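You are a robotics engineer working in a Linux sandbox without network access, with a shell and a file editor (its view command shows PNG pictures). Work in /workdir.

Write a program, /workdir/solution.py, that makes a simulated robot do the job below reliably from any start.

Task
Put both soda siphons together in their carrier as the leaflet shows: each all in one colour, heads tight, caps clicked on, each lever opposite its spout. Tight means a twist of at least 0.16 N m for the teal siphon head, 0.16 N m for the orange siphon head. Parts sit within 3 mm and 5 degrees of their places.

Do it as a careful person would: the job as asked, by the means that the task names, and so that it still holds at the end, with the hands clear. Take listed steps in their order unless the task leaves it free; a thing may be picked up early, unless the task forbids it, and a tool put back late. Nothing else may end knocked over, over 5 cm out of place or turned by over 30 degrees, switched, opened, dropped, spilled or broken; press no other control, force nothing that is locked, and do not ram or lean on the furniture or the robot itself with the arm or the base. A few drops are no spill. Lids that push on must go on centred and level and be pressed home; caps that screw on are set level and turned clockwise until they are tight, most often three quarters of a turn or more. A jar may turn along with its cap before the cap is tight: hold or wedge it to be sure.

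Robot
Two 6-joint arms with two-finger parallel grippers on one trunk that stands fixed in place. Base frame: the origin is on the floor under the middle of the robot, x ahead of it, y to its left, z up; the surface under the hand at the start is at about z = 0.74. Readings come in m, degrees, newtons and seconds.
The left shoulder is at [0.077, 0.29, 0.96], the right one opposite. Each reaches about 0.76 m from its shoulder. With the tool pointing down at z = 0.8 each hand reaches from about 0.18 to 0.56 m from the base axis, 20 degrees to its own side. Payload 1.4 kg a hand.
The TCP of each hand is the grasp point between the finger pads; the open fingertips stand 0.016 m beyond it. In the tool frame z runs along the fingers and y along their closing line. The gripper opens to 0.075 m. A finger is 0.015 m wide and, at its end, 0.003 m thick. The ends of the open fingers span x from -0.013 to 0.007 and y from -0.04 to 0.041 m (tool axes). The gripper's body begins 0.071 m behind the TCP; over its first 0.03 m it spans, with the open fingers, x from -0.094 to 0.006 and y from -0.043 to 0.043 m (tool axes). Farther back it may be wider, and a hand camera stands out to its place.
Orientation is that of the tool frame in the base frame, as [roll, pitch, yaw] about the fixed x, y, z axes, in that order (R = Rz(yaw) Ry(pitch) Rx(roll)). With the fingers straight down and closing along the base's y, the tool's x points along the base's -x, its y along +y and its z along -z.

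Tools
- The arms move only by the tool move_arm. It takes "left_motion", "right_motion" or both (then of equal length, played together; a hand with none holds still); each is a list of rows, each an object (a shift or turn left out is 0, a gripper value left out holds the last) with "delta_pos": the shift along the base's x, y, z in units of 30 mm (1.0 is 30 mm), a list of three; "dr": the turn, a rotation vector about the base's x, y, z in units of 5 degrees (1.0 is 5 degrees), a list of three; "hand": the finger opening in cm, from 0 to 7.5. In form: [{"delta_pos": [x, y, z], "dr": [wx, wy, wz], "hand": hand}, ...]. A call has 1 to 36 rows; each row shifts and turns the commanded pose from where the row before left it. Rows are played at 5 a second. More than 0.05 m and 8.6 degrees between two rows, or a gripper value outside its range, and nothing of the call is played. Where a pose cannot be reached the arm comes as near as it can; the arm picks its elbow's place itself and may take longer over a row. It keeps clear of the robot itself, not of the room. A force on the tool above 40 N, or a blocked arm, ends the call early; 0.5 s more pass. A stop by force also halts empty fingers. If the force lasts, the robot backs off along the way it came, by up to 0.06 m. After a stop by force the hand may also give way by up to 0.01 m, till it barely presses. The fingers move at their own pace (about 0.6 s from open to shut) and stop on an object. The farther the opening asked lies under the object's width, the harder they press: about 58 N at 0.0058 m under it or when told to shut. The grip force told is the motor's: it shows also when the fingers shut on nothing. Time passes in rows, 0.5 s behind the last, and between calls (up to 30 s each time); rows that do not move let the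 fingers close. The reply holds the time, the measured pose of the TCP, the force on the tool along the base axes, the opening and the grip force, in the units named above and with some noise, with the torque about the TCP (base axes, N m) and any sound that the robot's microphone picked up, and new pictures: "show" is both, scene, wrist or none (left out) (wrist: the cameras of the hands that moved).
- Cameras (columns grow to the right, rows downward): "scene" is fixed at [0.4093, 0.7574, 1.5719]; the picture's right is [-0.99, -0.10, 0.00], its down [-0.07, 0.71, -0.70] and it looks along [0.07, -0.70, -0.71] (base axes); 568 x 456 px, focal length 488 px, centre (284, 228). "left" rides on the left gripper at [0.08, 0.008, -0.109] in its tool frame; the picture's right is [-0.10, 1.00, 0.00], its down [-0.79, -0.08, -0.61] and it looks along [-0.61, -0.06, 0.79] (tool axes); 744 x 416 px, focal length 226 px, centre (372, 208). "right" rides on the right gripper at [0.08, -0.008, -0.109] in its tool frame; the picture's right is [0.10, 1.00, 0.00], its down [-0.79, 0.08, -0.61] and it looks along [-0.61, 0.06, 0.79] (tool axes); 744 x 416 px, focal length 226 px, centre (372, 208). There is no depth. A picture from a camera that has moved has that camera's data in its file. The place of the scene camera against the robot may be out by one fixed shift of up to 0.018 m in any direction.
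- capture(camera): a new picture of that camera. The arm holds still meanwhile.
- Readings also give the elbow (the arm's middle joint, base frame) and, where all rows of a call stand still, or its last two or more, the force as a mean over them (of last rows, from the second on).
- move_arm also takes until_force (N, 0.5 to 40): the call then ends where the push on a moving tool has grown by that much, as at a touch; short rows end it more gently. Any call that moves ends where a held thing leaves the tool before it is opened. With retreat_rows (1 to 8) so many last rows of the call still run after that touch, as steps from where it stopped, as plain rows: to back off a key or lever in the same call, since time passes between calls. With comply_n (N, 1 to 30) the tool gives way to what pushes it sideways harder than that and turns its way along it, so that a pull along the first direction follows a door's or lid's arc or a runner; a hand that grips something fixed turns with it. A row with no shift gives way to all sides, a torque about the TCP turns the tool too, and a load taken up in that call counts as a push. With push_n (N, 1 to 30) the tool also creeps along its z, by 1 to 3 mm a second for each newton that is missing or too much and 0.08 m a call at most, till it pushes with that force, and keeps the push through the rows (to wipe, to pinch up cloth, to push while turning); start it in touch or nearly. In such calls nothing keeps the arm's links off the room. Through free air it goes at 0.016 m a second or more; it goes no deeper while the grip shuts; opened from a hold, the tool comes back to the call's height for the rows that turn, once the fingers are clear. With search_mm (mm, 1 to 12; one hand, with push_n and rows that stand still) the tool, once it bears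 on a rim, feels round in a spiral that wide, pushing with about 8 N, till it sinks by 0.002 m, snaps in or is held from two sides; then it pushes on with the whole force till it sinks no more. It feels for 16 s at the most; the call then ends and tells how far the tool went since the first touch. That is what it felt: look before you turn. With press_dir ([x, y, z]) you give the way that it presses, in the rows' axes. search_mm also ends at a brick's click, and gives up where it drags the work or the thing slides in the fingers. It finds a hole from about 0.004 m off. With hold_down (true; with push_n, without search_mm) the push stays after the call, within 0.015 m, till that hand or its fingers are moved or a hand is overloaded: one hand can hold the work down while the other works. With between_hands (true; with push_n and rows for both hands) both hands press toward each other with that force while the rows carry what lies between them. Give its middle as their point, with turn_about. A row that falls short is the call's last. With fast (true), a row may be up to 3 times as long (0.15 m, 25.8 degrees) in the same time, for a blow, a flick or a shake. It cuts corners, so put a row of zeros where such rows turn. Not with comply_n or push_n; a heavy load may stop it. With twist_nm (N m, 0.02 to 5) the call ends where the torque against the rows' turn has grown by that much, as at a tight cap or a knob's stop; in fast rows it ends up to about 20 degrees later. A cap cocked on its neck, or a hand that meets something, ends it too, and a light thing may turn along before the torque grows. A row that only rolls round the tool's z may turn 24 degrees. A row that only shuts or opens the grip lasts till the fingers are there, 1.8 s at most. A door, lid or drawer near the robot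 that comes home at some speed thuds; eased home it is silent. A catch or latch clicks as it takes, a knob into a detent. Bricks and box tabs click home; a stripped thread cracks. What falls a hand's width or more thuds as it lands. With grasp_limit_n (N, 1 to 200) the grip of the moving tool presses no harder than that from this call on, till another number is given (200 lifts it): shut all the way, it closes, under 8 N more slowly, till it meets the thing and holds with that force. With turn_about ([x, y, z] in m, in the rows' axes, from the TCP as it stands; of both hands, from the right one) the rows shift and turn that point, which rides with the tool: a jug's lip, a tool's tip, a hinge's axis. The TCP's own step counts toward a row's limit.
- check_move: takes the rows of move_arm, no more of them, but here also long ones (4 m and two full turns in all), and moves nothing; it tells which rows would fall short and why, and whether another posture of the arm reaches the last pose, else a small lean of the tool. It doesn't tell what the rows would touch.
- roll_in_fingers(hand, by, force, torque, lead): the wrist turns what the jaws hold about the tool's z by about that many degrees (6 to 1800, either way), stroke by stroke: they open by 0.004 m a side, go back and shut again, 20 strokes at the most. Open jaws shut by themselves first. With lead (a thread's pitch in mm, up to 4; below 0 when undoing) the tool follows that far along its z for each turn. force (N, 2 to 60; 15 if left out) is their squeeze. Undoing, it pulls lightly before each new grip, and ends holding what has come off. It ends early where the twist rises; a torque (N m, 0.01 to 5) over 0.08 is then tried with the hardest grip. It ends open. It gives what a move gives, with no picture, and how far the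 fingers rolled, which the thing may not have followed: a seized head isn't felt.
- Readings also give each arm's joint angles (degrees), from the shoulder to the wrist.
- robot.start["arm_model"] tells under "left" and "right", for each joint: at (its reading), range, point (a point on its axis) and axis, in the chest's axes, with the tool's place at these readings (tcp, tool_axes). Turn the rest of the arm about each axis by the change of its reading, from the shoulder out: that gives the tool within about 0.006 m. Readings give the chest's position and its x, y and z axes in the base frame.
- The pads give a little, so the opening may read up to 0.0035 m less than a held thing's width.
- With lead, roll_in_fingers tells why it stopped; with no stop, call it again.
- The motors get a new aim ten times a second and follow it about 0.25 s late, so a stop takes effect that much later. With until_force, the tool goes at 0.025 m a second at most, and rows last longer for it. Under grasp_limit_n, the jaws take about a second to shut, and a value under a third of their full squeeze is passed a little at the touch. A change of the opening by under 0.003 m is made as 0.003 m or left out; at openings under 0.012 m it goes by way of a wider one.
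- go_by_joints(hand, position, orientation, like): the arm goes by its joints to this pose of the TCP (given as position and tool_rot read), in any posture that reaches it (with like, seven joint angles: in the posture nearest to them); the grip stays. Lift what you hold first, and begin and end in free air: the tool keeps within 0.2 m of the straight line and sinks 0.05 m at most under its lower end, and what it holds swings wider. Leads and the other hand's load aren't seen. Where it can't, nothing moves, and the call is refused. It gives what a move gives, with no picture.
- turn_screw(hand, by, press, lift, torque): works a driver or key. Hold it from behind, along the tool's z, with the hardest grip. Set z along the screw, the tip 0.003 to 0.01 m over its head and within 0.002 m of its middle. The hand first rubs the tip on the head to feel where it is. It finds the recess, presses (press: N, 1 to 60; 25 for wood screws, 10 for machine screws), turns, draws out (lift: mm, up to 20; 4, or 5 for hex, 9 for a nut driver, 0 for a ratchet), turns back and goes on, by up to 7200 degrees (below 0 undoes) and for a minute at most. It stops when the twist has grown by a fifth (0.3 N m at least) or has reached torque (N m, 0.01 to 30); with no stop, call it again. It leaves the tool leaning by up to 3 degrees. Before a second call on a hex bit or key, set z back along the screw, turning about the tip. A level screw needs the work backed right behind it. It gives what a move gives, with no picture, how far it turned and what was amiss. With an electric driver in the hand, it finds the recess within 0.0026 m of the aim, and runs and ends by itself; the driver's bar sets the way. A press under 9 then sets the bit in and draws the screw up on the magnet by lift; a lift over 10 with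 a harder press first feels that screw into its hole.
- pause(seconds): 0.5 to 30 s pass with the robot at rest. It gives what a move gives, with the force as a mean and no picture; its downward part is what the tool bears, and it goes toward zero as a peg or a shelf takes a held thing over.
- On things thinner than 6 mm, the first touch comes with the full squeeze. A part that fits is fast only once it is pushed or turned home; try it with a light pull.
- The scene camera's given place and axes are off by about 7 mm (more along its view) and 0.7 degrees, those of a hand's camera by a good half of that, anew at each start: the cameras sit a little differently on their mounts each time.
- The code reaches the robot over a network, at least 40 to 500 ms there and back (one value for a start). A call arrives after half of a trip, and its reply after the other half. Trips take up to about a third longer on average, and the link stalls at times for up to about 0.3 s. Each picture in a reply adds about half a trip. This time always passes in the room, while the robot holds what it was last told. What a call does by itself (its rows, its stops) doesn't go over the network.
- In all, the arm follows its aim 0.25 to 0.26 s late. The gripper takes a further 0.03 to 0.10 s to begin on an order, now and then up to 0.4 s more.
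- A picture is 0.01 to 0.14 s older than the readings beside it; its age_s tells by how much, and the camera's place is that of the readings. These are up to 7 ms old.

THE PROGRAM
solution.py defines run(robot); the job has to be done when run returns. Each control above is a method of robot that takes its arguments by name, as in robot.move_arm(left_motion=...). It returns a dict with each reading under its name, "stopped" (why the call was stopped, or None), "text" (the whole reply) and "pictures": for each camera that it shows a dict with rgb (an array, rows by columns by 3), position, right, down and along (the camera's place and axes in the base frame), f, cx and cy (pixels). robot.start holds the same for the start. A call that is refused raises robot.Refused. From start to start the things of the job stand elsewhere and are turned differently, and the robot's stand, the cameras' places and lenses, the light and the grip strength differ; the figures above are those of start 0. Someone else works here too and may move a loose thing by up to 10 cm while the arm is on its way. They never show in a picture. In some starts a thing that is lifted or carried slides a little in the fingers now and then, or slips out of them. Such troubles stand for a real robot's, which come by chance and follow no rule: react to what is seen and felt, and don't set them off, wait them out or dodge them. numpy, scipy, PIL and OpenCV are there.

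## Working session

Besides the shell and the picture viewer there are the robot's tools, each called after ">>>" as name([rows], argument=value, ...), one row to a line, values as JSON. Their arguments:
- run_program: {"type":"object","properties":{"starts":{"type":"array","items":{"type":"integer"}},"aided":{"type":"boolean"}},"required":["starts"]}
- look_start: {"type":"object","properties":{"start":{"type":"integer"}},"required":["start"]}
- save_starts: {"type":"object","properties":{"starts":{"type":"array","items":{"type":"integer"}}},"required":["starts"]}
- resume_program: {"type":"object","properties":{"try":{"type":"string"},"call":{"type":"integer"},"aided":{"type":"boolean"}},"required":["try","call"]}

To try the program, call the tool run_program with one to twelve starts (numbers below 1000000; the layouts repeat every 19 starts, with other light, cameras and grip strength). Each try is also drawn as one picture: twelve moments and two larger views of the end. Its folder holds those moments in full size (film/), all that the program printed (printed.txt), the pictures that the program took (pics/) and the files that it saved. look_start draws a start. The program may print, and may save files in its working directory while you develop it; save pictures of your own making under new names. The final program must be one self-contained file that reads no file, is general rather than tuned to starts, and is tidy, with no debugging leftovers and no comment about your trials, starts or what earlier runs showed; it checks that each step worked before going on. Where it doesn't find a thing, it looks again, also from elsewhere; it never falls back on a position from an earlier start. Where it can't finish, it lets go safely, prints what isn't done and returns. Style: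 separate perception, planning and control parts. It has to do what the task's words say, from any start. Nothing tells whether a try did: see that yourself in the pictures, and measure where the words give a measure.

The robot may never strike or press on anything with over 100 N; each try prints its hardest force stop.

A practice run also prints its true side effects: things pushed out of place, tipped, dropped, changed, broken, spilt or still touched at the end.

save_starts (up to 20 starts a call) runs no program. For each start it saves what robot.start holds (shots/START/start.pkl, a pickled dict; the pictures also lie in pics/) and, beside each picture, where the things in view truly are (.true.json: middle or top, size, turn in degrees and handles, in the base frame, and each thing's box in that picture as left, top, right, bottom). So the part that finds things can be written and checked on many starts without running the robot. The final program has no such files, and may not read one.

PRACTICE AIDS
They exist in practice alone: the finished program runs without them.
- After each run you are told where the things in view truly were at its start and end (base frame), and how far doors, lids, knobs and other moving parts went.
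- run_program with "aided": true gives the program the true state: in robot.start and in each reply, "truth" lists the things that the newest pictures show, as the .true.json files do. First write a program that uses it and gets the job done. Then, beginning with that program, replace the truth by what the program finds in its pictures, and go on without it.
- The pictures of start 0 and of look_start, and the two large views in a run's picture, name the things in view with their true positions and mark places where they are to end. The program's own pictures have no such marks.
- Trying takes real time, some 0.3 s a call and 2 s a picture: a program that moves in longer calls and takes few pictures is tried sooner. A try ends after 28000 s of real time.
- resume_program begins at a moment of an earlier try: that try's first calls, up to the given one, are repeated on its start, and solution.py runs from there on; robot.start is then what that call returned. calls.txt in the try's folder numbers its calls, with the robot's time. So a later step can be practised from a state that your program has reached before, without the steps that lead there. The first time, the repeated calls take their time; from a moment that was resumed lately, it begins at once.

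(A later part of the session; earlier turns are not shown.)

```bash
cd /workdir && cat src/control.py src/job.py
```

```text
# ======================================================================================
# Control: one arm
# ======================================================================================

class Setback(Exception):
    """Something didn't go as planned; the step may be tried anew."""


def eased(rows):
    return (1 - np.cos(np.linspace(0, math.pi, rows + 1)[1:])) / 2


class Arm:
    """Drives an arm joint by joint. Each joint is a spring with dry friction, so its command has to lead it."""
    STIFFNESS = np.array([80, 80, 80, 10, 10, 10.0])
    FRICTION = np.array([0.4, 1.3, 1.1, 1.0, 0.7, 0.6]) * DEG
    BREAKAWAY, PULSE_GAIN = np.array([0.8, 2.1, 1.2, 1.15, 0.95, 0.75]) * DEG, 2.2
    ROW = six(0.046, 8 * DEG)
    SUBSETS = np.array(list(itertools.product((0, 1), repeat=6)))[1:]

    def __init__(self, robot, world, hand):
        self.robot, self.world, self.hand = robot, world, hand
        self.leads, self.kicks = np.outer((1, -1), self.FRICTION), np.outer((1, -1), self.BREAKAWAY)
        self.command, self.heard, self.burden = hand.reading.copy(), '', 0.0

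    def yielding(self, force, reading=None):
        """How far the joints' commands must lie off for the tool to exert a force."""
        frames = self.hand.frames(self.hand.reading if reading is None else reading)
        return joint_twists(frames, frames[6, :3, 3])[:3].T @ force / self.STIFFNESS

    @property
    def slack(self):
        """The commands' offset at which no joint creeps."""
        return self.leads.mean(0) + self.yielding(self.burden * UP)

    def call(self, method, path=None, **arguments):
        try:
            reply = method(**arguments)
        except self.robot.Refused as refusal:
            raise Setback(f'a move of the {self.hand.name} was refused: {refusal}') from refusal
        self.hand.follow(reply, path)
        self.world.other(self.hand).follow(reply)
        self.heard += ' '.join(line for line in reply['text'].split('\n') if 'sound' in line or 'heard' in line)
        if reply['stopped']:
            self.command = self.hand.joints_in(reply)
            raise Setback(reply['stopped'])
        return reply

    def send(self, commands, path=None, gap=None, **options):
        """Plays joint commands as rows, split up where a row would be too long."""
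        stations = [self.command]
        for command in commands:
            step = mismatch(forward(stations[-1]), forward(command)) / self.ROW
            stations += list(np.linspace(stations[-1], command, 2 + int(max(norm(step[:3]), norm(step[3:]))))[1:])
        for first in range(0, len(stations) - 1, 36):
            own = np.array(stations[first:first + 37])
            steps = mismatch(forward(own[:-1]), forward(own[1:])) / six(0.03, 5 * DEG)
            rows = [{'delta_pos': step[:3].tolist(), 'dr': step[3:].tolist()} for step in steps]
            if gap is not None:
                rows[0]['hand'] = float(np.clip(100 * gap, 0, 7.5))
            self.command = own[-1]
            reply = self.call(self.robot.move_arm, own if path is None else path, **{f'{self.hand.side}_motion': rows}, **options)
        return reply

    def run(self, path, gap=None, free=True, push=0.0, **options):
        """Follows joint readings row by row. In free air, what is left of the way corrects the leads."""
        if not np.isfinite(path).all():
            raise Setback(f"the {self.hand.name} can't reach there")
        start, centre = self.hand.reading, self.slack
        moving = np.ptp(np.vstack([start, path]), axis=0) > 0.3 * DEG
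        commands, way, turned_at = [], np.zeros(6), start
        for k, q in enumerate(path):
            ahead = path[min(k + 2, len(path) - 1)] - (path[k - 1] if k else start)
            new_way = np.where(moving & (abs(ahead) > 0.1 * DEG), np.sign(ahead), way)
            kick, turned_at = 1 + 0.3 * (new_way != way), np.where(new_way != way, q, turned_at)
            way = new_way
            lead = way * kick * (self.leads[0] - self.leads[1]) / 2 + self.yielding(-push * min(1, (k + 1) / 3) * UP, q)
            commands.append(np.where(moving, q, start) + centre + lead)
        self.send([*commands, commands[-1], commands[-1], np.where(moving, path[-1], start) + centre], path, gap, **options)
        if free:
            miss = (path[-1] - self.hand.reading).clip(-DEG, DEG) * (abs(path[-1] - turned_at) > 2 * DEG)
            self.leads += 0.4 * miss * (way == np.array([[1], [-1]]))

    def follow_route(self, route, gap=None):
        path = [self.hand.reading]
        for q in route:
            path += list(path[-1] + np.outer(eased(3 + int(span(path[-1], q) / 0.028)), q - path[-1]))
        self.run(np.array(path[1:]), gap)

    def glide(self, tool, step=0.012, **options):
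        """Moves the tool along a straight line, by about `step` in each row."""
        way = mismatch(self.hand.T, tool)
        rows = 2 + int(max(norm(way[:3]), 0.15 * norm(way[3:])) / step)
        self.run(self.hand.readings_for(between(self.hand.T, tool, eased(rows))), **options)

    def pulse(self, turns):
        """Turns joints by about so much with one short kick, and learns how hard they need to be kicked."""
        start, ways = self.hand.reading, np.sign(turns) == np.array([[1], [-1]])
        kick = (self.kicks * ways).sum(0) + self.PULSE_GAIN * turns
        self.send([start + self.slack + kick, start + self.slack + turns], [start + turns])
        miss = turns - (self.hand.reading - start)
        self.kicks += ways * np.clip(0.8 * miss, -0.25 * DEG, 0.25 * DEG)
        self.kicks = np.outer((1, -1), self.BREAKAWAY) * np.clip(abs(self.kicks) / self.BREAKAWAY, 0.4, 1.8)

    def error(self, tool, point, tolerance, axes=np.eye(3)):
        """What is left of the way to `tool` at a point that rides with it, and the joints' effects, in tolerances."""
        T = self.hand.T
        weights = block_diag(axes.T, axes.T) / tolerance[:, None]
        miss = mismatch(pose(point), tool @ inverse(T) @ pose(point))
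        return weights @ miss, weights @ joint_twists(self.hand.frames(self.hand.reading), point)

    def trim(self, tool, tolerance, point=None, axes=np.eye(3), pulses=12):
        """Nudges the tool to within a tolerance of a pose, each time with those joints that promise most."""
        held = np.zeros(3) if point is None else carry(inverse(self.hand.T), point)
        for _ in range(pulses):
            miss, J = self.error(tool, carry(self.hand.T, held), tolerance, axes)
            if abs(miss).max() < 1:
                return True
            effects, options = (J * J).sum(0), []
            for used in self.SUBSETS:
                turns = np.linalg.solve((J * used).T @ (J * used) + np.diag(0.1 * effects), (J * used).T @ miss)
                left = miss - J @ turns
                options.append((left @ left + effects @ (0.1 * turns ** 2 + used * (0.07 * DEG) ** 2), turns))
            turns = min(options, key=lambda option: option[0])[1]
            if span(turns, 0) > 0.014:
                self.glide(tool)
            else:
                self.pulse(turns)
        return abs(self.error(tool, carry(self.hand.T, held), tolerance, axes)[0]).max() < 1

    def press(self, force, direction=-UP):
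        """Pushes with about that force for a moment, and lets up again."""
        rest, push = self.hand.reading + self.slack, self.yielding(force * direction)
        rows = 2 + int(force / 4)
        self.send([rest + push * t for t in (*np.linspace(0, 1, rows + 1)[1:], 1, *np.linspace(1, 0, rows // 2 + 2)[1:])], [self.hand.reading])

    def fingers(self, gap, force=None):
        """Opens the fingers to a gap, or shuts them with a force."""
        rows, limit = [{'hand': float(np.clip(100 * gap, 0, 7.5))}], {} if force is None else {'grasp_limit_n': force}
        self.call(self.robot.move_arm, **{f'{self.hand.side}_motion': rows}, **limit)
# ======================================================================================
# Control: looking about and moving things
# ======================================================================================

# Tool poses of the left hand that overlook the table from a safe height: x, y, bearing, tilt, roll.
LOOKOUTS = [(0.37, 0.12, -30, 10, -15), (0.48, 0.14, 0, 30, 20), (0.48, 0.42, -5, 30, -20), (0.35, 0.42, 30, 8, 25)]
# For each kind of part: the grip's force and its weight in N, and how high it is lifted.
HANDLING = {'bottle': (40, 1.0, 0.06), 'seal': (1.5, 0, 0.04), 'tube': (20, 0, 0.075), 'head': (40, 0.4, 0.045),
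            'pin': (25, 0.2, 0.04), 'cap': (25, 0.1, 0.04)}
IN_GRIP = six((MM, 0.15 * MM, MM), (0.5 * DEG, 2 * DEG, 0.5 * DEG))


class Worker:
    """Both arms and all cameras, working on the estimate of the world."""

    def __init__(self, robot):
        self.robot, self.world = robot, World(robot.start)
        self.arms = {hand: Arm(robot, self.world, hand) for hand in self.world.hands.values()}
        self.random = np.random.default_rng(0)

    # ---- Looking

    def look(self, name, picture=None, with_fingers=False):
        world = self.world
        view = world.view_of(name, picture or self.robot.capture(camera=name)['pictures'][name])
        if with_fingers:
            world.fit(view, world.hands[name].fingers)
        sightings = world.track(view)
        world.remember(view)
        return sightings

    def find(self, things, views, near=None):
        """Seeks in the latest views those of the things that aren't known."""
        world = self.world
        finder, new = Finder(world, world.views[-views:]), []
        for thing in (thing for thing in things if not thing.found):
            T, agreement = finder.best_pose(thing, near)
            if agreement > (0.15 if thing.kind == 'pin' else 0.25):
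                spread = six((6 * MM, 6 * MM, 0), (0, 0, 8 * DEG)) + (thing.kind == 'head') * six(0.2 * MM, 2 * DEG)
                thing.reset(finder.with_spin(thing, T), spread, Thing.SLIDES, camera=finder.views[-1].camera)
                new.append(thing)
        if world.stand in new:
            for tube, sign in zip(world.tubes, (1, -1)):
                if not tube.found and not tube.upset:
                    tube.reset(world.stand.T @ shift(sign * STAND_HOLE, 0, STAND_FLOOR), six((0.3 * MM, 0.3 * MM, 0), (DEG, DEG, 0)),
                               Thing.FIXED, world.stand)
                    new.append(tube)
        for view in finder.views if new else []:
            world.fit(view, new)

    def tour(self, hand, wanted, scatter=0.0):
        """Looks over the hand's half of the table, seeking the wanted things in each picture."""
        sign = 1 if hand.side == 'left' else -1
        for k, lookout in enumerate(LOOKOUTS[::sign]):
            x, y, bearing, tilt, roll = self.random.normal(lookout, scatter * np.array([0.03, 0.06, 15, 6, 15]))
            tool = tool_pose((x, sign * y, 0.99 + 0.03 * scatter), sign * bearing * DEG, tilt * DEG, sign * roll * DEG)
            empty = self.world.load_of(hand) is None
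            if self.travel(hand, hand.readings_for(tool), (0.075, 0.03)[k % 2] if empty else None, needed=False):
                self.look(hand.side, with_fingers=empty and not scatter)
                self.find(wanted, 3)
        self.park(hand)

    def survey(self):
        """Finds the big things first and learns the arms' errors from them, then finds the small ones."""
        world, pictures = self.world, self.robot.start['pictures']
        big = [world.carrier, *world.bottles, world.stand]
        self.look('scene', pictures['scene'])
        self.find(big, 1)
        for side in world.hands:
            self.look(side, pictures[side], with_fingers=True)
        self.find(big, 3)
        for hand in world.hands.values():
            self.tour(hand, big)
        self.look('scene')
        world.leaflet.reset(Finder(world, world.views).leaflet_pose(), np.zeros(6), Thing.SLIDES)
        self.find([thing for thing in world.things if thing.kind != 'tube'], World.MEMORY)

    def search(self, thing):
        """Seeks a thing that isn't known or isn't where it was: first around its last place, then all over the table."""
        world, last = self.world, thing.middle if thing.found or thing.upset else None
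        thing.found = False
        for name in world.cameras:
            self.look(name)
        self.find([thing], 3)
        for hand in () if last is None else sorted(self.arms, key=lambda hand: norm(last - hand.foot.T[:3, 3])):
            if not thing.found and self.watch(hand, np.array([[*last[:2], TABLE + 0.05]]), nearest=0.28, jitter=0.7):
                self.look(hand.side)
                self.find([thing], 3)
        for hand in [*self.arms] * 2:
            if not thing.found:
                self.tour(hand, [thing], scatter=1.0)
                self.find([thing], 6)
        if not thing.found:
            raise Setback(f'the {thing.name} is nowhere to be seen')

    # ---- Moving through free air

    def travel(self, hand, goal, gap=None, needed=True, then=()):
        """Takes a hand to a posture; the other one makes way for that, and for the postures that come then."""
        world, other = self.world, self.world.other(hand)
        widest = max(hand.gap, gap or 0)
        if np.isfinite(strain(goal)) and (needed or clearance(hand, goal[None], widest, obstacles_for(world, hand))[0] > 0.015):
            for making_way in (False, True):
                if making_way:
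                    self.park(other)
                postures = np.vstack([goal, *then])
                if making_way or min(clearance(hand, postures, widest, other.bodies()) - clearance(hand, postures, widest, [])) > -0.01:
                    route = find_route(world, hand, goal, widest)
                    if route is not None:
                        self.arms[hand].follow_route(route, gap)
                        return True
        if needed:
            raise Setback(f'the {hand.name} finds no free way')
        return False

    def park(self, hand):
        goal = PARKED + np.eye(6)[0] * PARKED_YAW[hand.side]
        route = find_route(self.world, hand, goal, hand.gap) if span(hand.reading, goal) > 0.03 else None
        if route is not None:
            self.arms[hand].follow_route(route)

    def watch(self, hand, points, **wishes):
        """Takes a hand's camera to where it sees the points."""
        goal = find_viewpoint(self.world, hand, points, **wishes)
        route = None if goal is None else find_route(self.world, hand, goal, hand.gap)
        if route is not None and span(hand.reading, goal) > 0.02:
            self.arms[hand].follow_route(route)
        return route is not None

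    def hover(self, leg, gap=None):
        hand = leg.hand
        self.travel(hand, hand.readings_for(shift(z=leg.rise) @ leg.tool), gap, then=[hand.readings_for(leg.tool)])

    def rise(self, hand, height, **options):
        self.arms[hand].glide(shift(z=height) @ hand.T, **options)

    # ---- Taking and letting go

    def check_sight(self, hand, *things):
        """Looks with a hand's camera, and makes sure that the things are still where they are believed."""
        load = self.world.load_of(hand)
        if load is not None:
            load.loosen(0.3 * IN_GRIP, pose(hand.T[:3, 3], hand.T[:3, :3]))
        self.look(hand.side)
        for thing in things:
            if thing.missed:
                raise Setback(f"the {thing.name} isn't where it was")

    def take(self, part, leg):
        hand, arm = leg.hand, self.arms[leg.hand]
        grasp = inverse(part.T) @ leg.tool
        self.hover(leg, leg.width + OPENING)
        part.loosen(part.play)
        self.check_sight(hand, part)
        if norm(mismatch(leg.tool, part.T @ grasp)[:3]) > 0.012:
            raise Setback(f'the {part.name} has shifted')
        arm.trim(shift(z=leg.rise) @ part.T @ grasp, six((3 * MM, 3 * MM, 10 * MM), 4 * DEG))
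        arm.glide(shift(z=4 * MM) @ part.T @ grasp)
        self.check_sight(hand, part)
        arm.trim(part.T @ grasp, six(MM, 2 * DEG))
        self.grip(hand, part, leg.width)
        self.rise(hand, leg.rise)
        self.check_sight(hand, part)

    def grip(self, hand, part, width):
        """Shuts the fingers, which centre the part and square it up."""
        force, weight, _ = HANDLING[part.kind]
        self.arms[hand].fingers(0, force)
        if not -5 * MM < hand.gap - width < 2 * MM:
            part.loosen(4 * part.play)
            self.arms[hand].fingers(width + OPENING)
            raise Setback(f'the fingers missed the {part.name}')
        held = inverse(hand.T) @ part.T
        nearest = held[:3, 3] - (held[:3, 3] @ held[:3, 2]) * held[:3, 2]
        squaring = np.cross(held[:3, 2], held[:3, 2] * (1, 0, 1))
        held = shift(y=-nearest[1]) @ about(nearest, displacement(six(0, squaring))) @ held
        part.reset(hand.T @ held, np.zeros(6), Thing.LOOSE, hand)
        part.loosen(IN_GRIP, hand.T)
        part.loosen(six(0, (0, 0, 4 * DEG)), part.T)
        self.arms[hand].burden = weight

    def release(self, hand, part, support, play, opening=OPENING):
        self.arms[hand].burden = 0.0
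        part.attach(support, play)
        self.arms[hand].fingers(hand.gap + opening)

    def set_down(self, part, leg):
        hand, arm = leg.hand, self.arms[leg.hand]
        self.hover(leg)
        self.check_sight(hand, part)
        arm.glide(shift(z=7 * MM) @ leg.place @ inverse(part.T) @ hand.T)
        self.check_sight(hand, part)
        arm.trim(shift(z=MM) @ leg.place @ inverse(part.T) @ hand.T, six((5 * MM, 5 * MM, 1.2 * MM), (1.5 * DEG, 1.5 * DEG, 4 * DEG)), part.middle)
        landing = pose((part.middle - carry(leg.place, part.shape.middle)) * (1, 1, 0)) @ leg.place
        self.release(hand, part, None, Thing.SLIDES)
        part.reset(landing, 2 * Thing.SLIDES + (part.kind == 'head') * six(0.2 * MM, DEG), Thing.SLIDES)
        self.rise(hand, leg.rise)
        self.check_sight(hand, part)

    def bring(self, part, goals, rise):
        """Gets hold of a part so that it can go to one of the goals, and hovers with it over that one."""
        for _ in range(9):
            leg = next_leg(self.world, part, goals(), (HANDLING[part.kind][2], rise))
            if leg is None:
                break
            if part.parent not in self.arms:
                self.take(part, leg)
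            elif leg.at_goal:
                self.hover(leg)
                return leg
            else:
                self.set_down(part, leg)
        raise Setback(f'there is no way to bring the {part.name} to its place')


# ======================================================================================
# The job
# ======================================================================================

class Joint:
    """How a part sits on its base: where, how deep in, and how nearly it must be aimed."""

    def __init__(self, part, base, place, depth, aim):
        self.part, self.base, self.place, self.depth, self.aim = part, base, place, depth * MM, aim * MM

    def goals(self):
        return self.base.T @ self.place @ turn('z', SPINS[:1 if self.part.kind == 'cap' else None])

    def seat(self):
        """The part's pose once it is home; all but caps may keep the turn that they have."""
        T = self.base.T @ self.place
        spin = 0 if self.part.kind == 'cap' else heading((inverse(T) @ self.part.T)[:2, 0])
        return T @ turn('z', spin)

    def offset(self):
        """Where the part is, seen from its seat."""
        return mismatch(np.eye(4), inverse(self.seat()) @ self.part.T)


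class Assembler(Worker):
    """Puts the parts together."""

    def joints(self):
        world = self.world
        seals, tubes, pins = (sorted(pair, key=lambda part: -part.T[1, 3]) for pair in (world.seals, world.tubes, world.pins))
        return ([Joint(bottle, world.carrier, shift(0, y, POCKET_FLOOR), 33, 0.8) for bottle, y in zip(world.bottles, (POCKET_Y, -POCKET_Y))]
                + [Joint(*pair, shift(z=0.148), 7, 0.3) for pair in zip(seals, world.bottles)]
                + [Joint(*pair, shift(z=0.033), 130, 0.35) for pair in zip(tubes, world.bottles)]
                + [Joint(*pair, shift(z=0.138), 33, 0.35) for pair in zip(world.heads, world.bottles)]
                + [Joint(*pair, shift(z=0.0335), 22.5, 0.3) for pair in zip(pins, world.heads)]
                + [Joint(*pair, shift(z=0.0463), 9.5, 0.3) for pair in zip(world.caps, world.heads)])

    def look_at_joint(self, hand, joint, watched):
        self.check_sight(hand, joint.part, joint.base)
        if watched:
            self.look(self.world.other(hand).side)

    def call_observer(self, hand, joint):
        """Brings the other hand's camera to see the joint from the side."""
        seat, eye = joint.seat(), hand.camera.T[:3, 3]
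        points = carry(seat, np.outer([0.004, 0.008, 0.012], UP) + joint.depth * UP)
        seated = hand.readings_for(seat @ inverse(joint.part.T) @ hand.T)
        return self.watch(self.world.other(hand), points, across=unit((points[0] - eye) * (1, 1, 0)),
                          also_clear=hand.bodies(seated) if np.isfinite(seated).all() else (), through=[joint.part])

    def enter(self, hand, joint, watched):
        """Aims the part at its hole along the arc that the shoulder alone will give, then lowers it along that arc."""
        arm, part = self.arms[hand], joint.part
        for looks in itertools.count():
            entry = joint.seat() @ shift(z=joint.depth)
            frames = hand.frames(hand.reading)
            arc = joint_twists(frames, entry[:3, 3])[:3, 1]
            start = pose(-unit(arc) * 3.5 * MM) @ entry @ inverse(part.T) @ hand.T
            tolerance, axes = six((joint.aim, joint.aim, 1.5 * MM), (1.2 * DEG, 1.2 * DEG, 2 * DEG)), along(np.zeros(3), arc)[:3, :3]
            if looks > 4 or looks and abs(arm.error(start, part.T[:3, 3], tolerance, axes)[0]).max() < 1.3:
                break
            arm.trim(start, tolerance, part.T[:3, 3], axes, pulses=16)
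            self.look_at_joint(hand, joint, watched)
        goal = max(joint.depth - 0.006, 0.002)
        for _ in range(8):
            left = joint.offset()[2] - goal
            if left < 0.7 * MM:
                return True
            before = joint.offset()[2]
            arm.pulse(np.eye(6)[1] * min(left, 0.003) / norm(arc))
        return False

    def insert(self, joint):
        part = joint.part
        hand = self.bring(part, joint.goals, joint.depth + 0.025).hand
        arm = self.arms[hand]
        joint.base.loosen(joint.base.play)
        self.check_sight(hand, part, joint.base)
        watched = self.call_observer(hand, joint)
        arm.glide(joint.seat() @ shift(z=joint.depth + 0.008) @ inverse(part.T) @ hand.T)
        self.look_at_joint(hand, joint, watched)
        entered = self.enter(hand, joint, watched)
        self.look_at_joint(hand, joint, watched)
        if not entered:
            raise Setback(f"the {part.name} doesn't go in")
        arm.glide(joint.seat() @ inverse(part.T) @ hand.T, step=0.005, free=False)
        self.look_at_joint(hand, joint, watched)
        self.release(hand, part, joint.base, Thing.LOOSE)
        part.loosen(Thing.LOOSE)
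        self.rise(hand, 0.045)
        self.look_at_joint(hand, joint, watched)


def run(robot):
    assembler = Assembler(robot)
    assembler.survey()
    for joint in assembler.joints():
        assembler.insert(joint)
```

```bash
cd /workdir && cat src/debug.py build.py e6.py e9.py e10.py e11.py sub.py
```

```text
# ---- development only
import pickle, time, traceback, sys, os, json
np.set_printoptions(precision=2, suppress=True, linewidth=200)
DEV = json.load(open('/workdir/dev.json'))
class Log:
    f = open('log.txt', 'w', buffering=1); data = open('log.pkl', 'wb'); calls = 0; clock = 0; depth = 0; worker = None; looks = 0
def note(*a): print(f'{Log.calls:4d} {Log.clock:6.1f} ' + '  ' * Log.depth + ' '.join(str(x) for x in a), file=Log.f)
def record(*a): pickle.dump((Log.calls, *a), Log.data); Log.data.flush()
def mmdeg(v): return np.array2string(np.asarray(v) / six(MM, DEG), precision=1, floatmode='fixed')
def snapshot(k):
    w = k.world; frames = [w.cameras['scene'], *w.things, *w.hands.values()]
    return dict(x=w.belief.x.copy(), P=w.belief.P.copy(), balances=w.balances,
                things=[dict(local=t.local, parent=None if t.parent is None else frames.index(t.parent), found=t.found, missed=t.missed, upset=t.upset, play=t.play) for t in w.things],
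                cams={n: c.local for n, c in w.cameras.items()},
                hands={s: dict(reading=h.reading, causes=h.causes, gap=h.gap, last_way=h.last_way) for s, h in w.hands.items()},
                arms={h.side: {n: np.copy(v) if isinstance(v, np.ndarray) else v for n, v in a.__dict__.items() if n not in ('robot', 'world', 'hand')} for h, a in k.arms.items()})
def restore(k, s):
    w = k.world; frames = [w.cameras['scene'], *w.things, *w.hands.values()]
    w.belief.x, w.belief.P, w.balances = s['x'].copy(), s['P'].copy(), s['balances']
    for t, d in zip(w.things, s['things']):
        t.__dict__.update(d); t.parent = None if d['parent'] is None else frames[d['parent']]
    for n, c in w.cameras.items(): c.local = s['cams'][n]
    for n, h in w.hands.items():
        h.__dict__.update(s['hands'][n]); k.arms[h].__dict__.update(s['arms'][n])
def records(run):
    f = open(f'/workdir/runs/{run}/log.pkl', 'rb')
    while True:
        try: yield pickle.load(f)
        except Exception: return
class Spy:
    def __init__(s, robot): s.robot, s.start, s.Refused, s.truth = robot, robot.start, robot.Refused, None
    def __getattr__(s, name):
        def call(**k):
            out = getattr(s.robot, name)(**k)
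            Log.calls += 1; Log.clock = out.get('clock', Log.clock); s.truth = out.get('truth', s.truth)
            extra = [l for l in out['text'].split('\n') if l and not l.startswith(('left_', 'right_', 'chest', 'clock', 'left joints', 'right joints', 'stops so far'))]
            extra = [l for l in extra if not l.startswith('truth')]
            if extra and name != 'capture': note('  TEXT', extra)
            record('call', name, k, {n: v for n, v in out.items() if n != 'pictures'})
            return out
        return call
def traced(cls, name, say=lambda *a, **k: '', after=None):
    f = getattr(cls, name)
    def g(*a, **k):
        s = say(*a, **k)
        if s is not None: note(name, s)
        Log.depth += s is not None
        try: r = f(*a, **k)
        except Setback as e:
            if not hasattr(e, 'told'): e.told = 1; note('SETBACK', e)
            raise
        finally: Log.depth -= s is not None
        if after: after(r, *a, **k)
        return r
    setattr(cls, name, g)
def legsay(k, part, leg): return f'{part.name} {leg.hand.side} lean {math.degrees(math.acos(-leg.grasp[2, 2])):.0f} at {leg.place[:3, 3]} q {np.round(leg.hand.readings_for(leg.tool) / DEG)}'
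_view_of = World.view_of
def view_of(w, name, picture):
    v = _view_of(w, name, picture); v.picture = picture; return v
World.view_of = view_of
_track = World.track
def track(w, view):
    before = snapshot(Log.worker); c0 = view.camera.T; T0 = {t: inverse(c0) @ t.T for t in w.known()}
    r = _track(w, view)
    record('look', view.name, before, w.belief.x.copy(), {**view.picture, 'rgb': cv2.imencode('.png', view.picture['rgb'])[1]})
    c1 = view.camera.T
    jump = lambda t: norm(carry(T0[t], t.shape.middle) - carry(inverse(c1), t.middle)) / MM
    note('look', view.name, 'cam', '%.1fmm %.2fdeg' % (norm(c1[:3, 3] - c0[:3, 3]) / MM, norm(rotation_vector(c1 @ inverse(c0))) / DEG),
         ' '.join(f'{t.colour[0]}{t.kind}:{s.length:.0f}/{10 * min(s.coloured, .94):.0f}{10 * min(s.edged, .94):.0f}' + (f'^{jump(t):.1f}' if jump(t) > 1 else '') for t, s in r.items() if s.length > 25),
         *[f'MISSED:{t.name}' for t in w.known() if t.missed])
    return r
World.track = track
_run, _pulse = Arm.run, Arm.pulse
def run_(a, path, *x, **k):
    q0 = a.hand.reading; leads = a.leads.copy(); _run(a, path, *x, **k)
    record('run', a.hand.side, q0, path, a.hand.reading, leads, a.burden)
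    note('run', a.hand.side, len(path), 'rows miss', np.round((a.hand.reading - path[-1]) / DEG, 1), mmdeg(mismatch(forward(path[-1]), forward(a.hand.reading))))
def pulse_(a, turns):
    q0 = a.hand.reading; kicks = a.kicks.copy(); _pulse(a, turns)
    record('pulse', a.hand.side, q0, turns, a.hand.reading, kicks, a.leads.copy(), a.burden)
    if DEV.get('pulses'): note('pulse', turns / DEG, '->', (a.hand.reading - q0) / DEG)
Arm.run, Arm.pulse = run_, pulse_
_trim = Arm.trim
def trim_(a, tool, tolerance, point=None, axes=np.eye(3), **k):
    n = Log.calls; held = np.zeros(3) if point is None else carry(inverse(a.hand.T), point)
    e = lambda: mmdeg(a.error(tool, carry(a.hand.T, held), tolerance, axes)[0] * tolerance)
    e0 = e(); r = _trim(a, tool, tolerance, point, axes, **k); note('trim', Log.calls - n, 'calls', e0, '->', e(), r); return r
Arm.trim = trim_
traced(Arm, 'fingers', lambda *a, **k: None, lambda r, a, *x, **k: note('fingers', x, f'{a.hand.gap / MM:.1f}'))
traced(Worker, 'take', legsay); traced(Worker, 'set_down', legsay)
traced(Worker, 'search', lambda k, t: t.name); traced(Worker, 'park', lambda k, h: h.side); traced(Worker, 'survey')
traced(Worker, 'watch', lambda k, h, *a, **kw: h.side, lambda r, k, h, p, **kw: note('watching', r, 'from', (h.camera.T[:3, 3] - p.mean(0)) / MM))
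traced(Finder, 'best_pose', lambda *a: None, lambda r, f, t, *a: note('find', t.name, f'{r[1]:.2f}', None if r[0] is None else r[0][:3, 3]))
traced(Assembler, 'look_at_joint', lambda *a: None, lambda r, k, h, j, *a: note('OFFSET', mmdeg(j.offset()), '+-', mmdeg(j.part.doubt(j.base, j.part.T[:3, 3]))))
traced(Assembler, 'enter', lambda *a: '', lambda r, k, h, j, *a: note('entered', r, mmdeg(j.offset())))
def step_say(k, j, *a):
    record('step', j.part.name, k.world.things.index(j.part), snapshot(k)); print(Log.calls, j.part.name, end='; ')
    if j.part.kind == DEV.get('stop'): raise SystemExit
    return 'STEP ' + j.part.name
traced(Assembler, 'insert', step_say)
_init = Worker.__init__
def init_(k, robot):
    Log.worker = k; _init(k, robot)
Worker.__init__ = init_
def resumed(robot):
    """The assembler as it was at that call of that run."""
    name, call = DEV['resume'].split(':'); call = int(call); start = snap = None
    for r in records(name):
        if r[1] == 'start': start = r[2]
        if r[0] <= call and r[1] in ('look', 'step', 'mark'): snap = r[3] if r[1] == 'look' else r[-1]; at = r[0]
    now, robot.start = robot.start, start; record('start', start)
    k = Assembler(robot); restore(k, snap); Log.calls, Log.clock = call, now['clock']; robot.truth = now.get('truth')
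    note('RESUMED', name, call, 'snapshot of', at, [np.round((h.joints_in(now) - h.reading) / DEG, 1) for h in k.arms])
    return k
def mark(k, label=''): note('MARK', label); record('mark', label, snapshot(k))
def truth(k, *names):
    for t in k.robot.truth or []:
        if any(n in t['name'] for n in names): note('TRUTH', t['name'], t['centre'], 'yaw', t['yaw'], 'tilt', t['tilt'], t['foot_top_z'], {n: v for n, v in t.items() if n not in ('name', 'centre', 'yaw', 'tilt', 'foot_top_z', 'size')})
_main = run
def run(robot):
    t0 = time.time(); robot = Spy(robot)
    try:
        if DEV.get('resume'): k = resumed(robot)
        else: record('start', robot.start); k = None
        if DEV.get('script'): exec(open('/workdir/' + DEV['script']).read(), globals()); script(k or Assembler(robot))
        else: _main(robot)
    except SystemExit: pass
    except Exception:
        s = traceback.format_exc(); note(s); print(s[-200:])
    print(f'\n{Log.calls} calls, {Log.clock:.0f} s, real {time.time() - t0:.0f} s, cpu {time.process_time():.0f} s, {__import__("resource").getrusage(0).ru_maxrss // 1024} MB')
import sys,json
N='geometry shapes parts view world find plan control job'.split()
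final=sys.argv[1:]==['final']
if not final:
    N.append('debug');json.dump({a.split('=')[0]:a.split('=')[1] for a in sys.argv[1:]},open('/workdir/dev.json','w'))
open('/workdir/solution.py','w').write('\n\n'.join(open(f'/workdir/src/{n}.py').read() for n in N))
def tell(k,hand,label=''):
    tr={t['name']:t for t in k.robot.truth}
    h,b,c=(tr.get(n) for n in('teal siphon head','teal siphon bottle','siphon carrier'))
    note('STATE',label,'head',h and (h['yaw'],h['tilt'],h['foot_top_z'][0]),'bottle',b and (b['centre'],b['yaw'],b['tilt']),'carrier',c and (c['centre'],c['yaw']))
def side_grasp(axis,bearing,lean,low):
    G=tool_pose((0,0,0),0,lean)@shift(MM,0,-0.009)
    z=carry(G,np.array([(FINGER_NEAR,0,16)])*MM)[0,2]
    return pose(axis)@turn('z',bearing)@shift(z=low-z)@G
def script(k):
    w=k.world;js=k.joints();j=js[6];part=j.part;hand=w.hands['left'];arm=k.arms[hand]
    o=w.other(hand);k.park(o)
    arm.fingers(0.047);arm.burden=0
    part.attach(j.base,Thing.LOOSE);part.loosen(six(1.5*MM,3*DEG))
    k.look('left');tell(k,hand,'start')
    lean=75*DEG;B=np.arange(-120,121,5)*DEG
    q=hand.readings_for(side_grasp(part.T[:3,3],B,lean,0.040))
    for b,qq in []:
        if np.isfinite(strain(qq)): note(round(b/DEG),np.round(qq/DEG),round(float(strain(qq)),2),clearance(hand,qq[None],0.047,obstacles_for(w,hand,[part,w.tubes[0],w.seals[0]]))/MM)
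    now=heading(hand.T[:2,2]);note('now',now/DEG)
    ok=np.isfinite(strain(q))&(q[:,2]>45*DEG)&(abs(q[:,4])<70*DEG)
    hi=B[ok].max();lo=max(B[ok].min(),hi-115*DEG);note('window',hi/DEG,lo/DEG)
    def swing(a,b,low,**o):
        n=3+int(abs(a-b)/(5*DEG))
        arm.run(hand.readings_for(side_grasp(part.T[:3,3],a+(b-a)*eased(n),lean,low)),**o)
    for s,p in enumerate((8,)*9):
        swing(now,hi,0.042)
        k.look('left')
        arm.trim(side_grasp(part.T[:3,3],hi,lean,0.040),six(MM,2*DEG))
        arm.fingers(0,25)
        c=part.T[:3,3]
        swing(hi,lo,0.040,push=p,free=False)
        part.put(about(c,turn('z',lo-hi))@part.T,j.base)
        arm.fingers(0.047)
        part.loosen(six(MM,(2*DEG,2*DEG,8*DEG)));j.base.loosen(six(0.7*MM,DEG));w.carrier.loosen(w.carrier.play)
        k.look('left');tell(k,hand,f'swung {p}');note('SEEN',mmdeg(mismatch(np.eye(4),inverse(j.base.T)@part.T)))
        now=lo
        mark(k,s)
exec(open('/workdir/e7.py').read().split('def script')[0])
def script(k):
    w=k.world;js=k.joints();j=js[6];part=j.part;hand=w.hands['left'];arm=k.arms[hand]
    lean=75*DEG;now=heading(hand.T[:2,2]);hi,lo=5*DEG,-45*DEG
    def say(r,l): note(l,'F',r['left_wrist_force'],'M',r['left_wrist_torque'],'pos',r['left_position'],r['left_tool_rot'],'lag',(arm.command-hand.reading)/DEG)
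    def path(a,b,low): 
        n=3+int(abs(a-b)/(5*DEG));return hand.readings_for(side_grasp(part.T[:3,3],a+(b-a)*eased(n),lean,low))
    def resync():
        r=k.robot.pause(seconds=0.5);say(r,'before')
        q=hand.joints_in(r)
        r=arm.call(k.robot.go_by_joints,hand='left',position=r['left_position'],orientation=r['left_tool_rot'],like=r['left_joint angles'])
        arm.command=q;say(r,'resynced');say(k.robot.pause(seconds=1),'pause')
    for s,(p,grip,o) in enumerate(((20,40,dict(twist_nm=0.35)),(20,40,dict(twist_nm=0.2)),(20,40,dict(twist_nm=0.1)),(28,50,dict(twist_nm=0.25)),(30,58,{}))):
        arm.run(path(now,hi,0.043))
        k.look('left')
        arm.trim(side_grasp(part.T[:3,3],hi,lean,0.041),six(MM,2*DEG))
        arm.fingers(0,grip)
        c=part.T[:3,3];note('SWING',p,grip,o);stopped=False
        try: arm.run(np.vstack([[hand.reading]*4,path(hi,lo,0.041)]),push=p,free=False,**o)
        except Setback as e: note('stopped',e);stopped=True
        now=heading(hand.T[:2,2])
        part.put(about(c,turn('z',now-hi))@part.T,j.base)
        arm.fingers(0.047)
        if stopped: resync()
        part.loosen(six(MM,(2*DEG,2*DEG,8*DEG)));j.base.loosen(six(0.7*MM,0.2*DEG));w.carrier.loosen(w.carrier.play)
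        k.look('left');tell(k,hand,f'swung {p} {(now-hi)/DEG:.0f}')
        mark(k,s)
    say(k.robot.pause(seconds=1),'pause');resync()
def script(k):
    w=k.world;js=k.joints();hand=w.hands['left']
    for b,j in zip(w.bottles,js):
        s=j.seat();b.reset(s,six((MM,MM,0),0),six((0.7*MM,0.7*MM,0),0),w.carrier)
    h=w.heads[0];j=js[6];j.place=shift(z=0.145)
    h.reset(j.seat(),six(0.2*MM,(0.3*DEG,0.3*DEG,4*DEG)),Thing.FIXED,j.base)
    for t,jj in ((w.seals[0],js[2]),(w.tubes[0],js[4])): t.found=False
    k.look('left');k.rise(hand,0.05);k.look('left');truth(k,'teal siphon')
    pin=min(w.pins,key=lambda p:abs(p.T[1,3]))
    k.insert(Joint(pin,h,shift(z=0.0333),22.5,0.3))
    truth(k,'teal siphon','pin');mark(k,'pin in')
    joint=Joint(w.caps[0],h,shift(z=0.0463),19,0.3);part=joint.part
    hand=k.bring(part,joint.goals,joint.depth+0.025).hand;arm=k.arms[hand]
    k.check_sight(hand,part,joint.base)
    watched=k.call_observer(hand,joint)
    arm.glide(joint.seat()@shift(z=joint.depth+0.006)@inverse(part.T)@hand.T)
    k.look_at_joint(hand,joint,watched);mark(k,'cap above')
    joint.depth=0.0095
    arm.glide(joint.seat()@shift(z=joint.depth+0.006)@inverse(part.T)@hand.T,step=0.004)
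    k.look_at_joint(hand,joint,watched);mark(k,'cap near')
    k.enter(hand,joint,watched)
    k.look_at_joint(hand,joint,watched);truth(k,'teal');mark(k,'cap entered')
def script(k):
    w=k.world;hand=w.hands['left'];arm=k.arms[hand];h=w.heads[0]
    joint=Joint(w.caps[0],h,shift(z=0.0463),9.5,0.3)
    arm.fingers(0,50)
    for f in (3,6,10,14,18,23):
        note('PRESS',f)
        arm.press(f)
        k.look_at_joint(hand,joint,False);truth(k,'teal','pin')
    k.look('right');mark(k,'pressed')
    k.release(hand,joint.part,h,Thing.FIXED)
    k.rise(hand,0.04);k.look_at_joint(hand,joint,True);truth(k,'teal','pin');mark(k,'released')
import os
os.chdir('/workdir')
def sub(fn,a,b,cnt=1):
    fn=fn if '/' in fn else f'src/{fn}.py'
    s=open(fn).read()
    assert a in s,(fn,a)
    open(fn,'w').write(s.replace(a,b,cnt))
def span_sub(fn,a,b,new):
    """replace from the start of a up to (not including) b"""
    fn=fn if '/' in fn else f'src/{fn}.py'
    s=open(fn).read();i=s.index(a);j=len(s) if b is None else s.index(b,i+1)
    open(fn,'w').write(s[:i]+new+s[j:])
```

```bash
cd /workdir; cat e7.py dev.py reg.py t7.py v.py g.py; ls runs; ls runs/024_start0 | head -20
```

```text
def tell(k,hand,label=''):
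    tr={t['name']:t for t in k.robot.truth}
    h,b,c=(tr.get(n) for n in('teal siphon head','teal siphon bottle','siphon carrier'))
    note('STATE',label,'rel',h and b and (h['yaw']-b['yaw'])%360,'head',h and (h['yaw'],h['tilt'],h['foot_top_z'][0]),'bottle',b and (b['centre'],b['yaw'],b['tilt']),'carrier',c and (c['centre'],c['yaw']))
def side_grasp(axis,bearing,lean,low):
    G=tool_pose((0,0,0),0,lean)@shift(MM,0,-0.009)
    z=carry(G,np.array([(FINGER_NEAR,0,16)])*MM)[0,2]
    return pose(axis)@turn('z',bearing)@shift(z=low-z)@G
def script(k):
    w=k.world;js=k.joints();j=js[6];part=j.part;hand=w.hands['left'];arm=k.arms[hand]
    lean=75*DEG;now=heading(hand.T[:2,2]);hi,lo=15*DEG,-60*DEG
    def path(a,b,low): 
        n=3+int(abs(a-b)/(5*DEG));return hand.readings_for(side_grasp(part.T[:3,3],a+(b-a)*eased(n),lean,low))
    def steady(p,**o):
        B=np.linspace(hi,lo,26);Q=hand.readings_for(side_grasp(part.T[:3,3],B,lean,0.040));out=[]
        way=np.sign(np.gradient(Q,axis=0))*(abs(np.gradient(Q,axis=0))>0.03*DEG)
        C=[q+arm.slack+wy*(arm.leads[0]-arm.leads[1])/2+arm.yielding(-p*min(1,(i+1)/3)*UP,q) for i,(q,wy) in enumerate(zip(Q,way))]
        try:
            for s in range(5):
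                r=arm.send(C[1+5*s:6+5*s],Q[1+5*s:6+5*s],**o)
                note('   F',r['left_wrist_force'],'M',r['left_wrist_torque'],'lag',(arm.command-hand.reading)/DEG)
        except Setback as e: note('stopped',e)
        arm.send([hand.reading+arm.slack],[hand.reading])
    for s,(p,grip,o) in enumerate(((0,0,{}),(0,0,dict(twist_nm=0.05)),(0,40,{}),(8,40,{}),(14,40,{}),(20,40,{}),(20,40,dict(twist_nm=0.16)),(26,50,{}))):
        arm.run(path(now,hi,0.042))
        k.look('left')
        arm.trim(side_grasp(part.T[:3,3],hi,lean,0.040 if grip else 0.043),six(MM,2*DEG))
        if grip: arm.fingers(0,grip)
        c=part.T[:3,3];note('SWING',p,grip,o)
        steady(p,**o)
        now=heading(hand.T[:2,2])
        if grip:
            part.put(about(c,turn('z',now-hi))@part.T,j.base)
            arm.fingers(0.047)
        part.loosen(six(MM,(2*DEG,2*DEG,8*DEG)));j.base.loosen(six(0.7*MM,0.2*DEG));w.carrier.loosen(w.carrier.play)
        k.look('left');tell(k,hand,f'swung {p}');note('SEEN',mmdeg(mismatch(np.eye(4),inverse(j.base.T)@part.T)))
        mark(k,s)
import pickle,sys,json,os,time,glob
for _n in 'geometry shapes parts view world find plan control job'.split():
    exec(compile(open(f'/workdir/src/{_n}.py').read(),f'/workdir/src/{_n}.py','exec'))
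_s=open('/workdir/src/debug.py').read()
exec(_s[_s.index('def mmdeg'):_s.index('class Spy')])
from PIL import Image,ImageDraw
np.set_printoptions(precision=2,suppress=True,linewidth=170)
def draw(view,items,sc=2,crop=None,rot=True,block=(),label=None,count=400):
    im=Image.fromarray(np.clip(view.rgb,0,255).astype(np.uint8))
    l,t,r,b=[int(v) for v in (crop if crop is not None else (0,0,*view.size))]
    im=im.crop((l,t,r,b)).resize((int((r-l)*sc),int((b-t)*sc)),Image.BICUBIC);d=ImageDraw.Draw(im)
    os_=[Outline(view,s,T,count=count) for s,T in items]
    if os_: drop_hidden(view,os_,[(s,T,0) for s,T in list(items)+list(block)])
    for o in os_:
        for u,rim in zip(o.pixels,o.rim):
            x,y=(u+0.5-[l,t])*sc
            d.rectangle((x-.5,y-.5,x+.5,y+.5),fill=(0,255,0) if rim else (0,120,255))
    im=im.rotate(180) if rot else im
    if label is not None: ImageDraw.Draw(im).text((3,3),str(label),fill=(255,255,0))
    return im
def grid(ims,cols,fn='/workdir/v/a.png'):
    w=max(i.width for i in ims);h=max(i.height for i in ims)
    M=Image.new('RGB',(w*cols,h*((len(ims)+cols-1)//cols)))
    for k,i in enumerate(ims): M.paste(i,(k%cols*w,k//cols*h))
    M.save(fn)
def around(view,X,r):
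    u,z=view.project(np.array(X));k=r*view.f/z
    return (u[0]-k,u[1]-k,u[0]+k,u[1]+k),k
def loadpic(png):
    j=json.load(open(png[:-4]+'.json'));j['rgb']=np.array(Image.open(png).convert('RGB'));return j
def truth_poses(tr):
    out=[]
    for t in tr:
        n=t['name'].split();kind=n[-1];col=n[0] if n[0] in('teal','orange') else None
        c=np.array(t['centre']);yaw=t['yaw']*DEG
        if kind=='leaflet': T=pose([c[0],c[1],TABLE])@turn('z',yaw+math.pi/2)@shift(x=-0.0965)
        elif kind=='carrier': T=pose([c[0],c[1],TABLE])@turn('z',yaw+math.pi/2)
        elif kind=='cap': T=pose([c[0],c[1],TABLE])@turn('z',yaw-math.pi/2)@shift(x=0.015)
        elif kind=='head': T=pose(c)@turn('z',yaw-math.pi/2)@turn('y',math.pi/2)@turn('z',70*DEG)@shift(-0.0155,0,-0.028)
        else: T=pose([c[0],c[1],t['foot_top_z'][0]])@turn('z',yaw)
        out.append((kind,col,T))
    return out
def seed(w,tr,sig=1.0):
    for kind,col,T in truth_poses(tr):
        t=next(t for t in w.things if t.kind==kind and not t.found and col in(None,t.colour))
        t.reset(T,Thing.SLIDES*sig*(6 if kind in('head','cap') else 1),Thing.SLIDES)
def show(w,v,sc=1,crop=None,label=None,marks=True):
    v.T=v.camera.T
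    return draw(v,[(t.shape,t.T) for t in w.known()] if marks else [],sc,crop,v.name!='scene',[(s,T) for s,T,m in w.robot_bodies(v)],label)
def zoom(w,v,X,r,size=400,label=None,marks=True):
    v.T=v.camera.T;c,k=around(v,X,r);c=[int(x) for x in c];c[2]=c[0]+int(2*k);c[3]=c[1]+int(2*k)
    return show(w,v,size/int(2*k),c,label,marks)
class Stub:
    Refused=ValueError
    def __init__(s,start): s.start=start
class Run:
    """looks: call -> (name, snapshot before, x after, file)"""
    def __init__(s,run):
        run=sorted(glob.glob(f'/workdir/runs/{run}*'))[0].split('/')[-1]
        s.name=run;s.R=list(records(run));s.k=Worker(Stub(s.R[0][2]));s.w=s.k.world
        s.looks=[r for r in s.R if r[1]=='look']
        s.calls={r[0]:r for r in s.R if r[1]=='call'}
    def at(s,call,after=True,name=None):
        r=[r for r in s.looks if r[0]<=call and name in(None,r[2])][-1]
        restore(s.k,r[3])
        if after: s.w.belief.x=r[4].copy()
        p=dict(r[5]);p['rgb']=cv2.imdecode(p['rgb'],1)
        v=s.w.view_of(r[2],p);v.call=r[0];return v
    def thing(s,name,i=0): return [t for t in s.w.things if name in t.name][i]
"""replay logged looks through track: reg.py run..."""
exec(open('/workdir/dev.py').read())
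tot=[];t0=time.time()
for name in sys.argv[1:]:
    r=Run(name);w=r.w;miss=[];n=0
    for L in r.looks:
        v=r.at(L[0],False,L[2]);n+=1
        for t in w.things: t.missed=False
        s=w.track(v)
        miss+=[f'{L[0]}{L[2][0]}:{t.colour[0]}{t.kind}' for t in w.known() if t.missed]
        tot+=[(x.coloured,x.edged,norm(w.belief.x[t.slot][:3]-L[4][t.slot][:3])/MM) for t,x in s.items() if x.telling]
    print(name,n,'missed',len(miss),*miss)
tot=np.array(tot);print(len(tot),'mean',tot.mean(0),'p10',np.percentile(tot,10,0),f'{time.time()-t0:.0f}s')
exec(open('/workdir/dev.py').read())
SEAT={'seal':(.148,.035),'tube':(.033,.15),'head':(.138,.06),'pin':(.1715,.045),'cap':(.188,.04)}
for k in map(int,sys.argv[1:]):
    st=pickle.load(open(f'shots/{k}/start.pkl','rb'));t0=time.time()
    TR={}
    for n in('scene','left','right'):
        for t in json.load(open(f'shots/{k}/pics/000_{n}.true.json'))['things']: TR[t['name'],tuple(t['centre'])]=t
    w=World(st);seed(w,TR.values())
    if not w.leaflet.found:
        V=[w.view_of(n,st['pictures'][n]) for n in w.cameras]
        for v in V: w.remember(v)
        w.leaflet.reset(Finder(w,V).leaflet_pose(),np.zeros(6),Thing.SLIDES)
    out=[]
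    for group in (w.bottles,w.seals,w.tubes,w.heads,w.pins,w.caps):
        if group[0].kind in('seal','tube','pin'): group.sort(key=lambda t:-t.T[1,3])
        for i,part in enumerate(group):
            B=w.carrier.T@shift(0,POCKET_Y*(1-2*i),POCKET_FLOOR)
            h,rise=SEAT.get(part.kind,(0,.06))
            G=B@shift(z=h)@turn('z',math.pi)
            goals=G[None] if part.kind=='cap' else G@turn('z',SPINS)
            if not part.found: out.append(f'{part.kind}?');part.reset(G,np.zeros(6),Thing.FIXED);continue
            rises=({'tube':.075,'bottle':.06}.get(part.kind,.045),rise)
            t1=time.time()
            T=Transfer(w,part,goals,rises,False);leg=T.best_leg()
            if leg is None or T.total>6: T=Transfer(w,part,goals,rises,True);leg=T.best_leg()
            if leg is None: out.append(f'{part.kind}:NONE!!');part.reset(G,np.zeros(6),Thing.FIXED);continue
            legs=[T.leg(e) for e in T.chain]
            out.append(f'{part.kind}:'+''.join(l.hand.side[0].upper()+f'{math.degrees(math.acos(-l.grasp[2,2])):.0f}' for l in legs[::2])+f'({T.total:.1f}'+(f',{time.time()-t1:.0f}s)' if time.time()-t1>2 else ')'))
            part.reset(G,np.zeros(6),Thing.FIXED)
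    print(k,f'{time.time()-t0:.0f}s',' '.join(out),flush=True)
"""v.py run scale cols call[b] ...   whole pictures;  v.py run z:thing[:i]:radius_mm[:dz] cols call..  zoom"""
exec(open('/workdir/dev.py').read())
r=Run(sys.argv[1]);ims=[]
for c in sys.argv[4:]:
    v=r.at(int(c.rstrip('bn')),'b' not in c);m='n' not in c
    if sys.argv[2][0]=='z':
        _,name,i,rad,dz,size=(sys.argv[2].split(':')+['0','400'][len(sys.argv[2].split(':'))-4:])
        t=r.thing(name.replace('_',' '),int(i));ims.append(zoom(r.w,v,carry(t.T,t.shape.middle*[0,0,1]+[0,0,float(dz)*MM]),float(rad)*MM,int(size),f'{v.call} {v.name}',m))
    else: ims.append(show(r.w,v,float(sys.argv[2]),None,f'{v.call} {v.name}',m))
grid(ims,int(sys.argv[3]))
"""g.py run first last key...  readings of calls"""
import sys,pickle,glob
run=sorted(glob.glob(f'/workdir/runs/{sys.argv[1]}*'))[0];f=open(run+'/log.pkl','rb')
while True:
    try: r=pickle.load(f)
    except Exception: break
    if r[1]=='call' and int(sys.argv[2])<=r[0]<=int(sys.argv[3]):
        print(r[0],r[2],r[4].get('clock'),*[f'{k}={r[4].get(k)}' for k in sys.argv[4:]])
002_start0
003_start17
004_start0
004_start19
005_start19
006_start19
007_start0
007_start19
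008_start0
009_start0
009_start6
010_start0
011_start0
012_start0
013_start0
014_start0
015_start0
016_start0
017_start0
018_start0
019_start0
020_start0
021_start0
022_start0
023_start0
024_start0
calls.txt
film
film.png
log.pkl
log.txt
pics
printed.txt
solution.py
```

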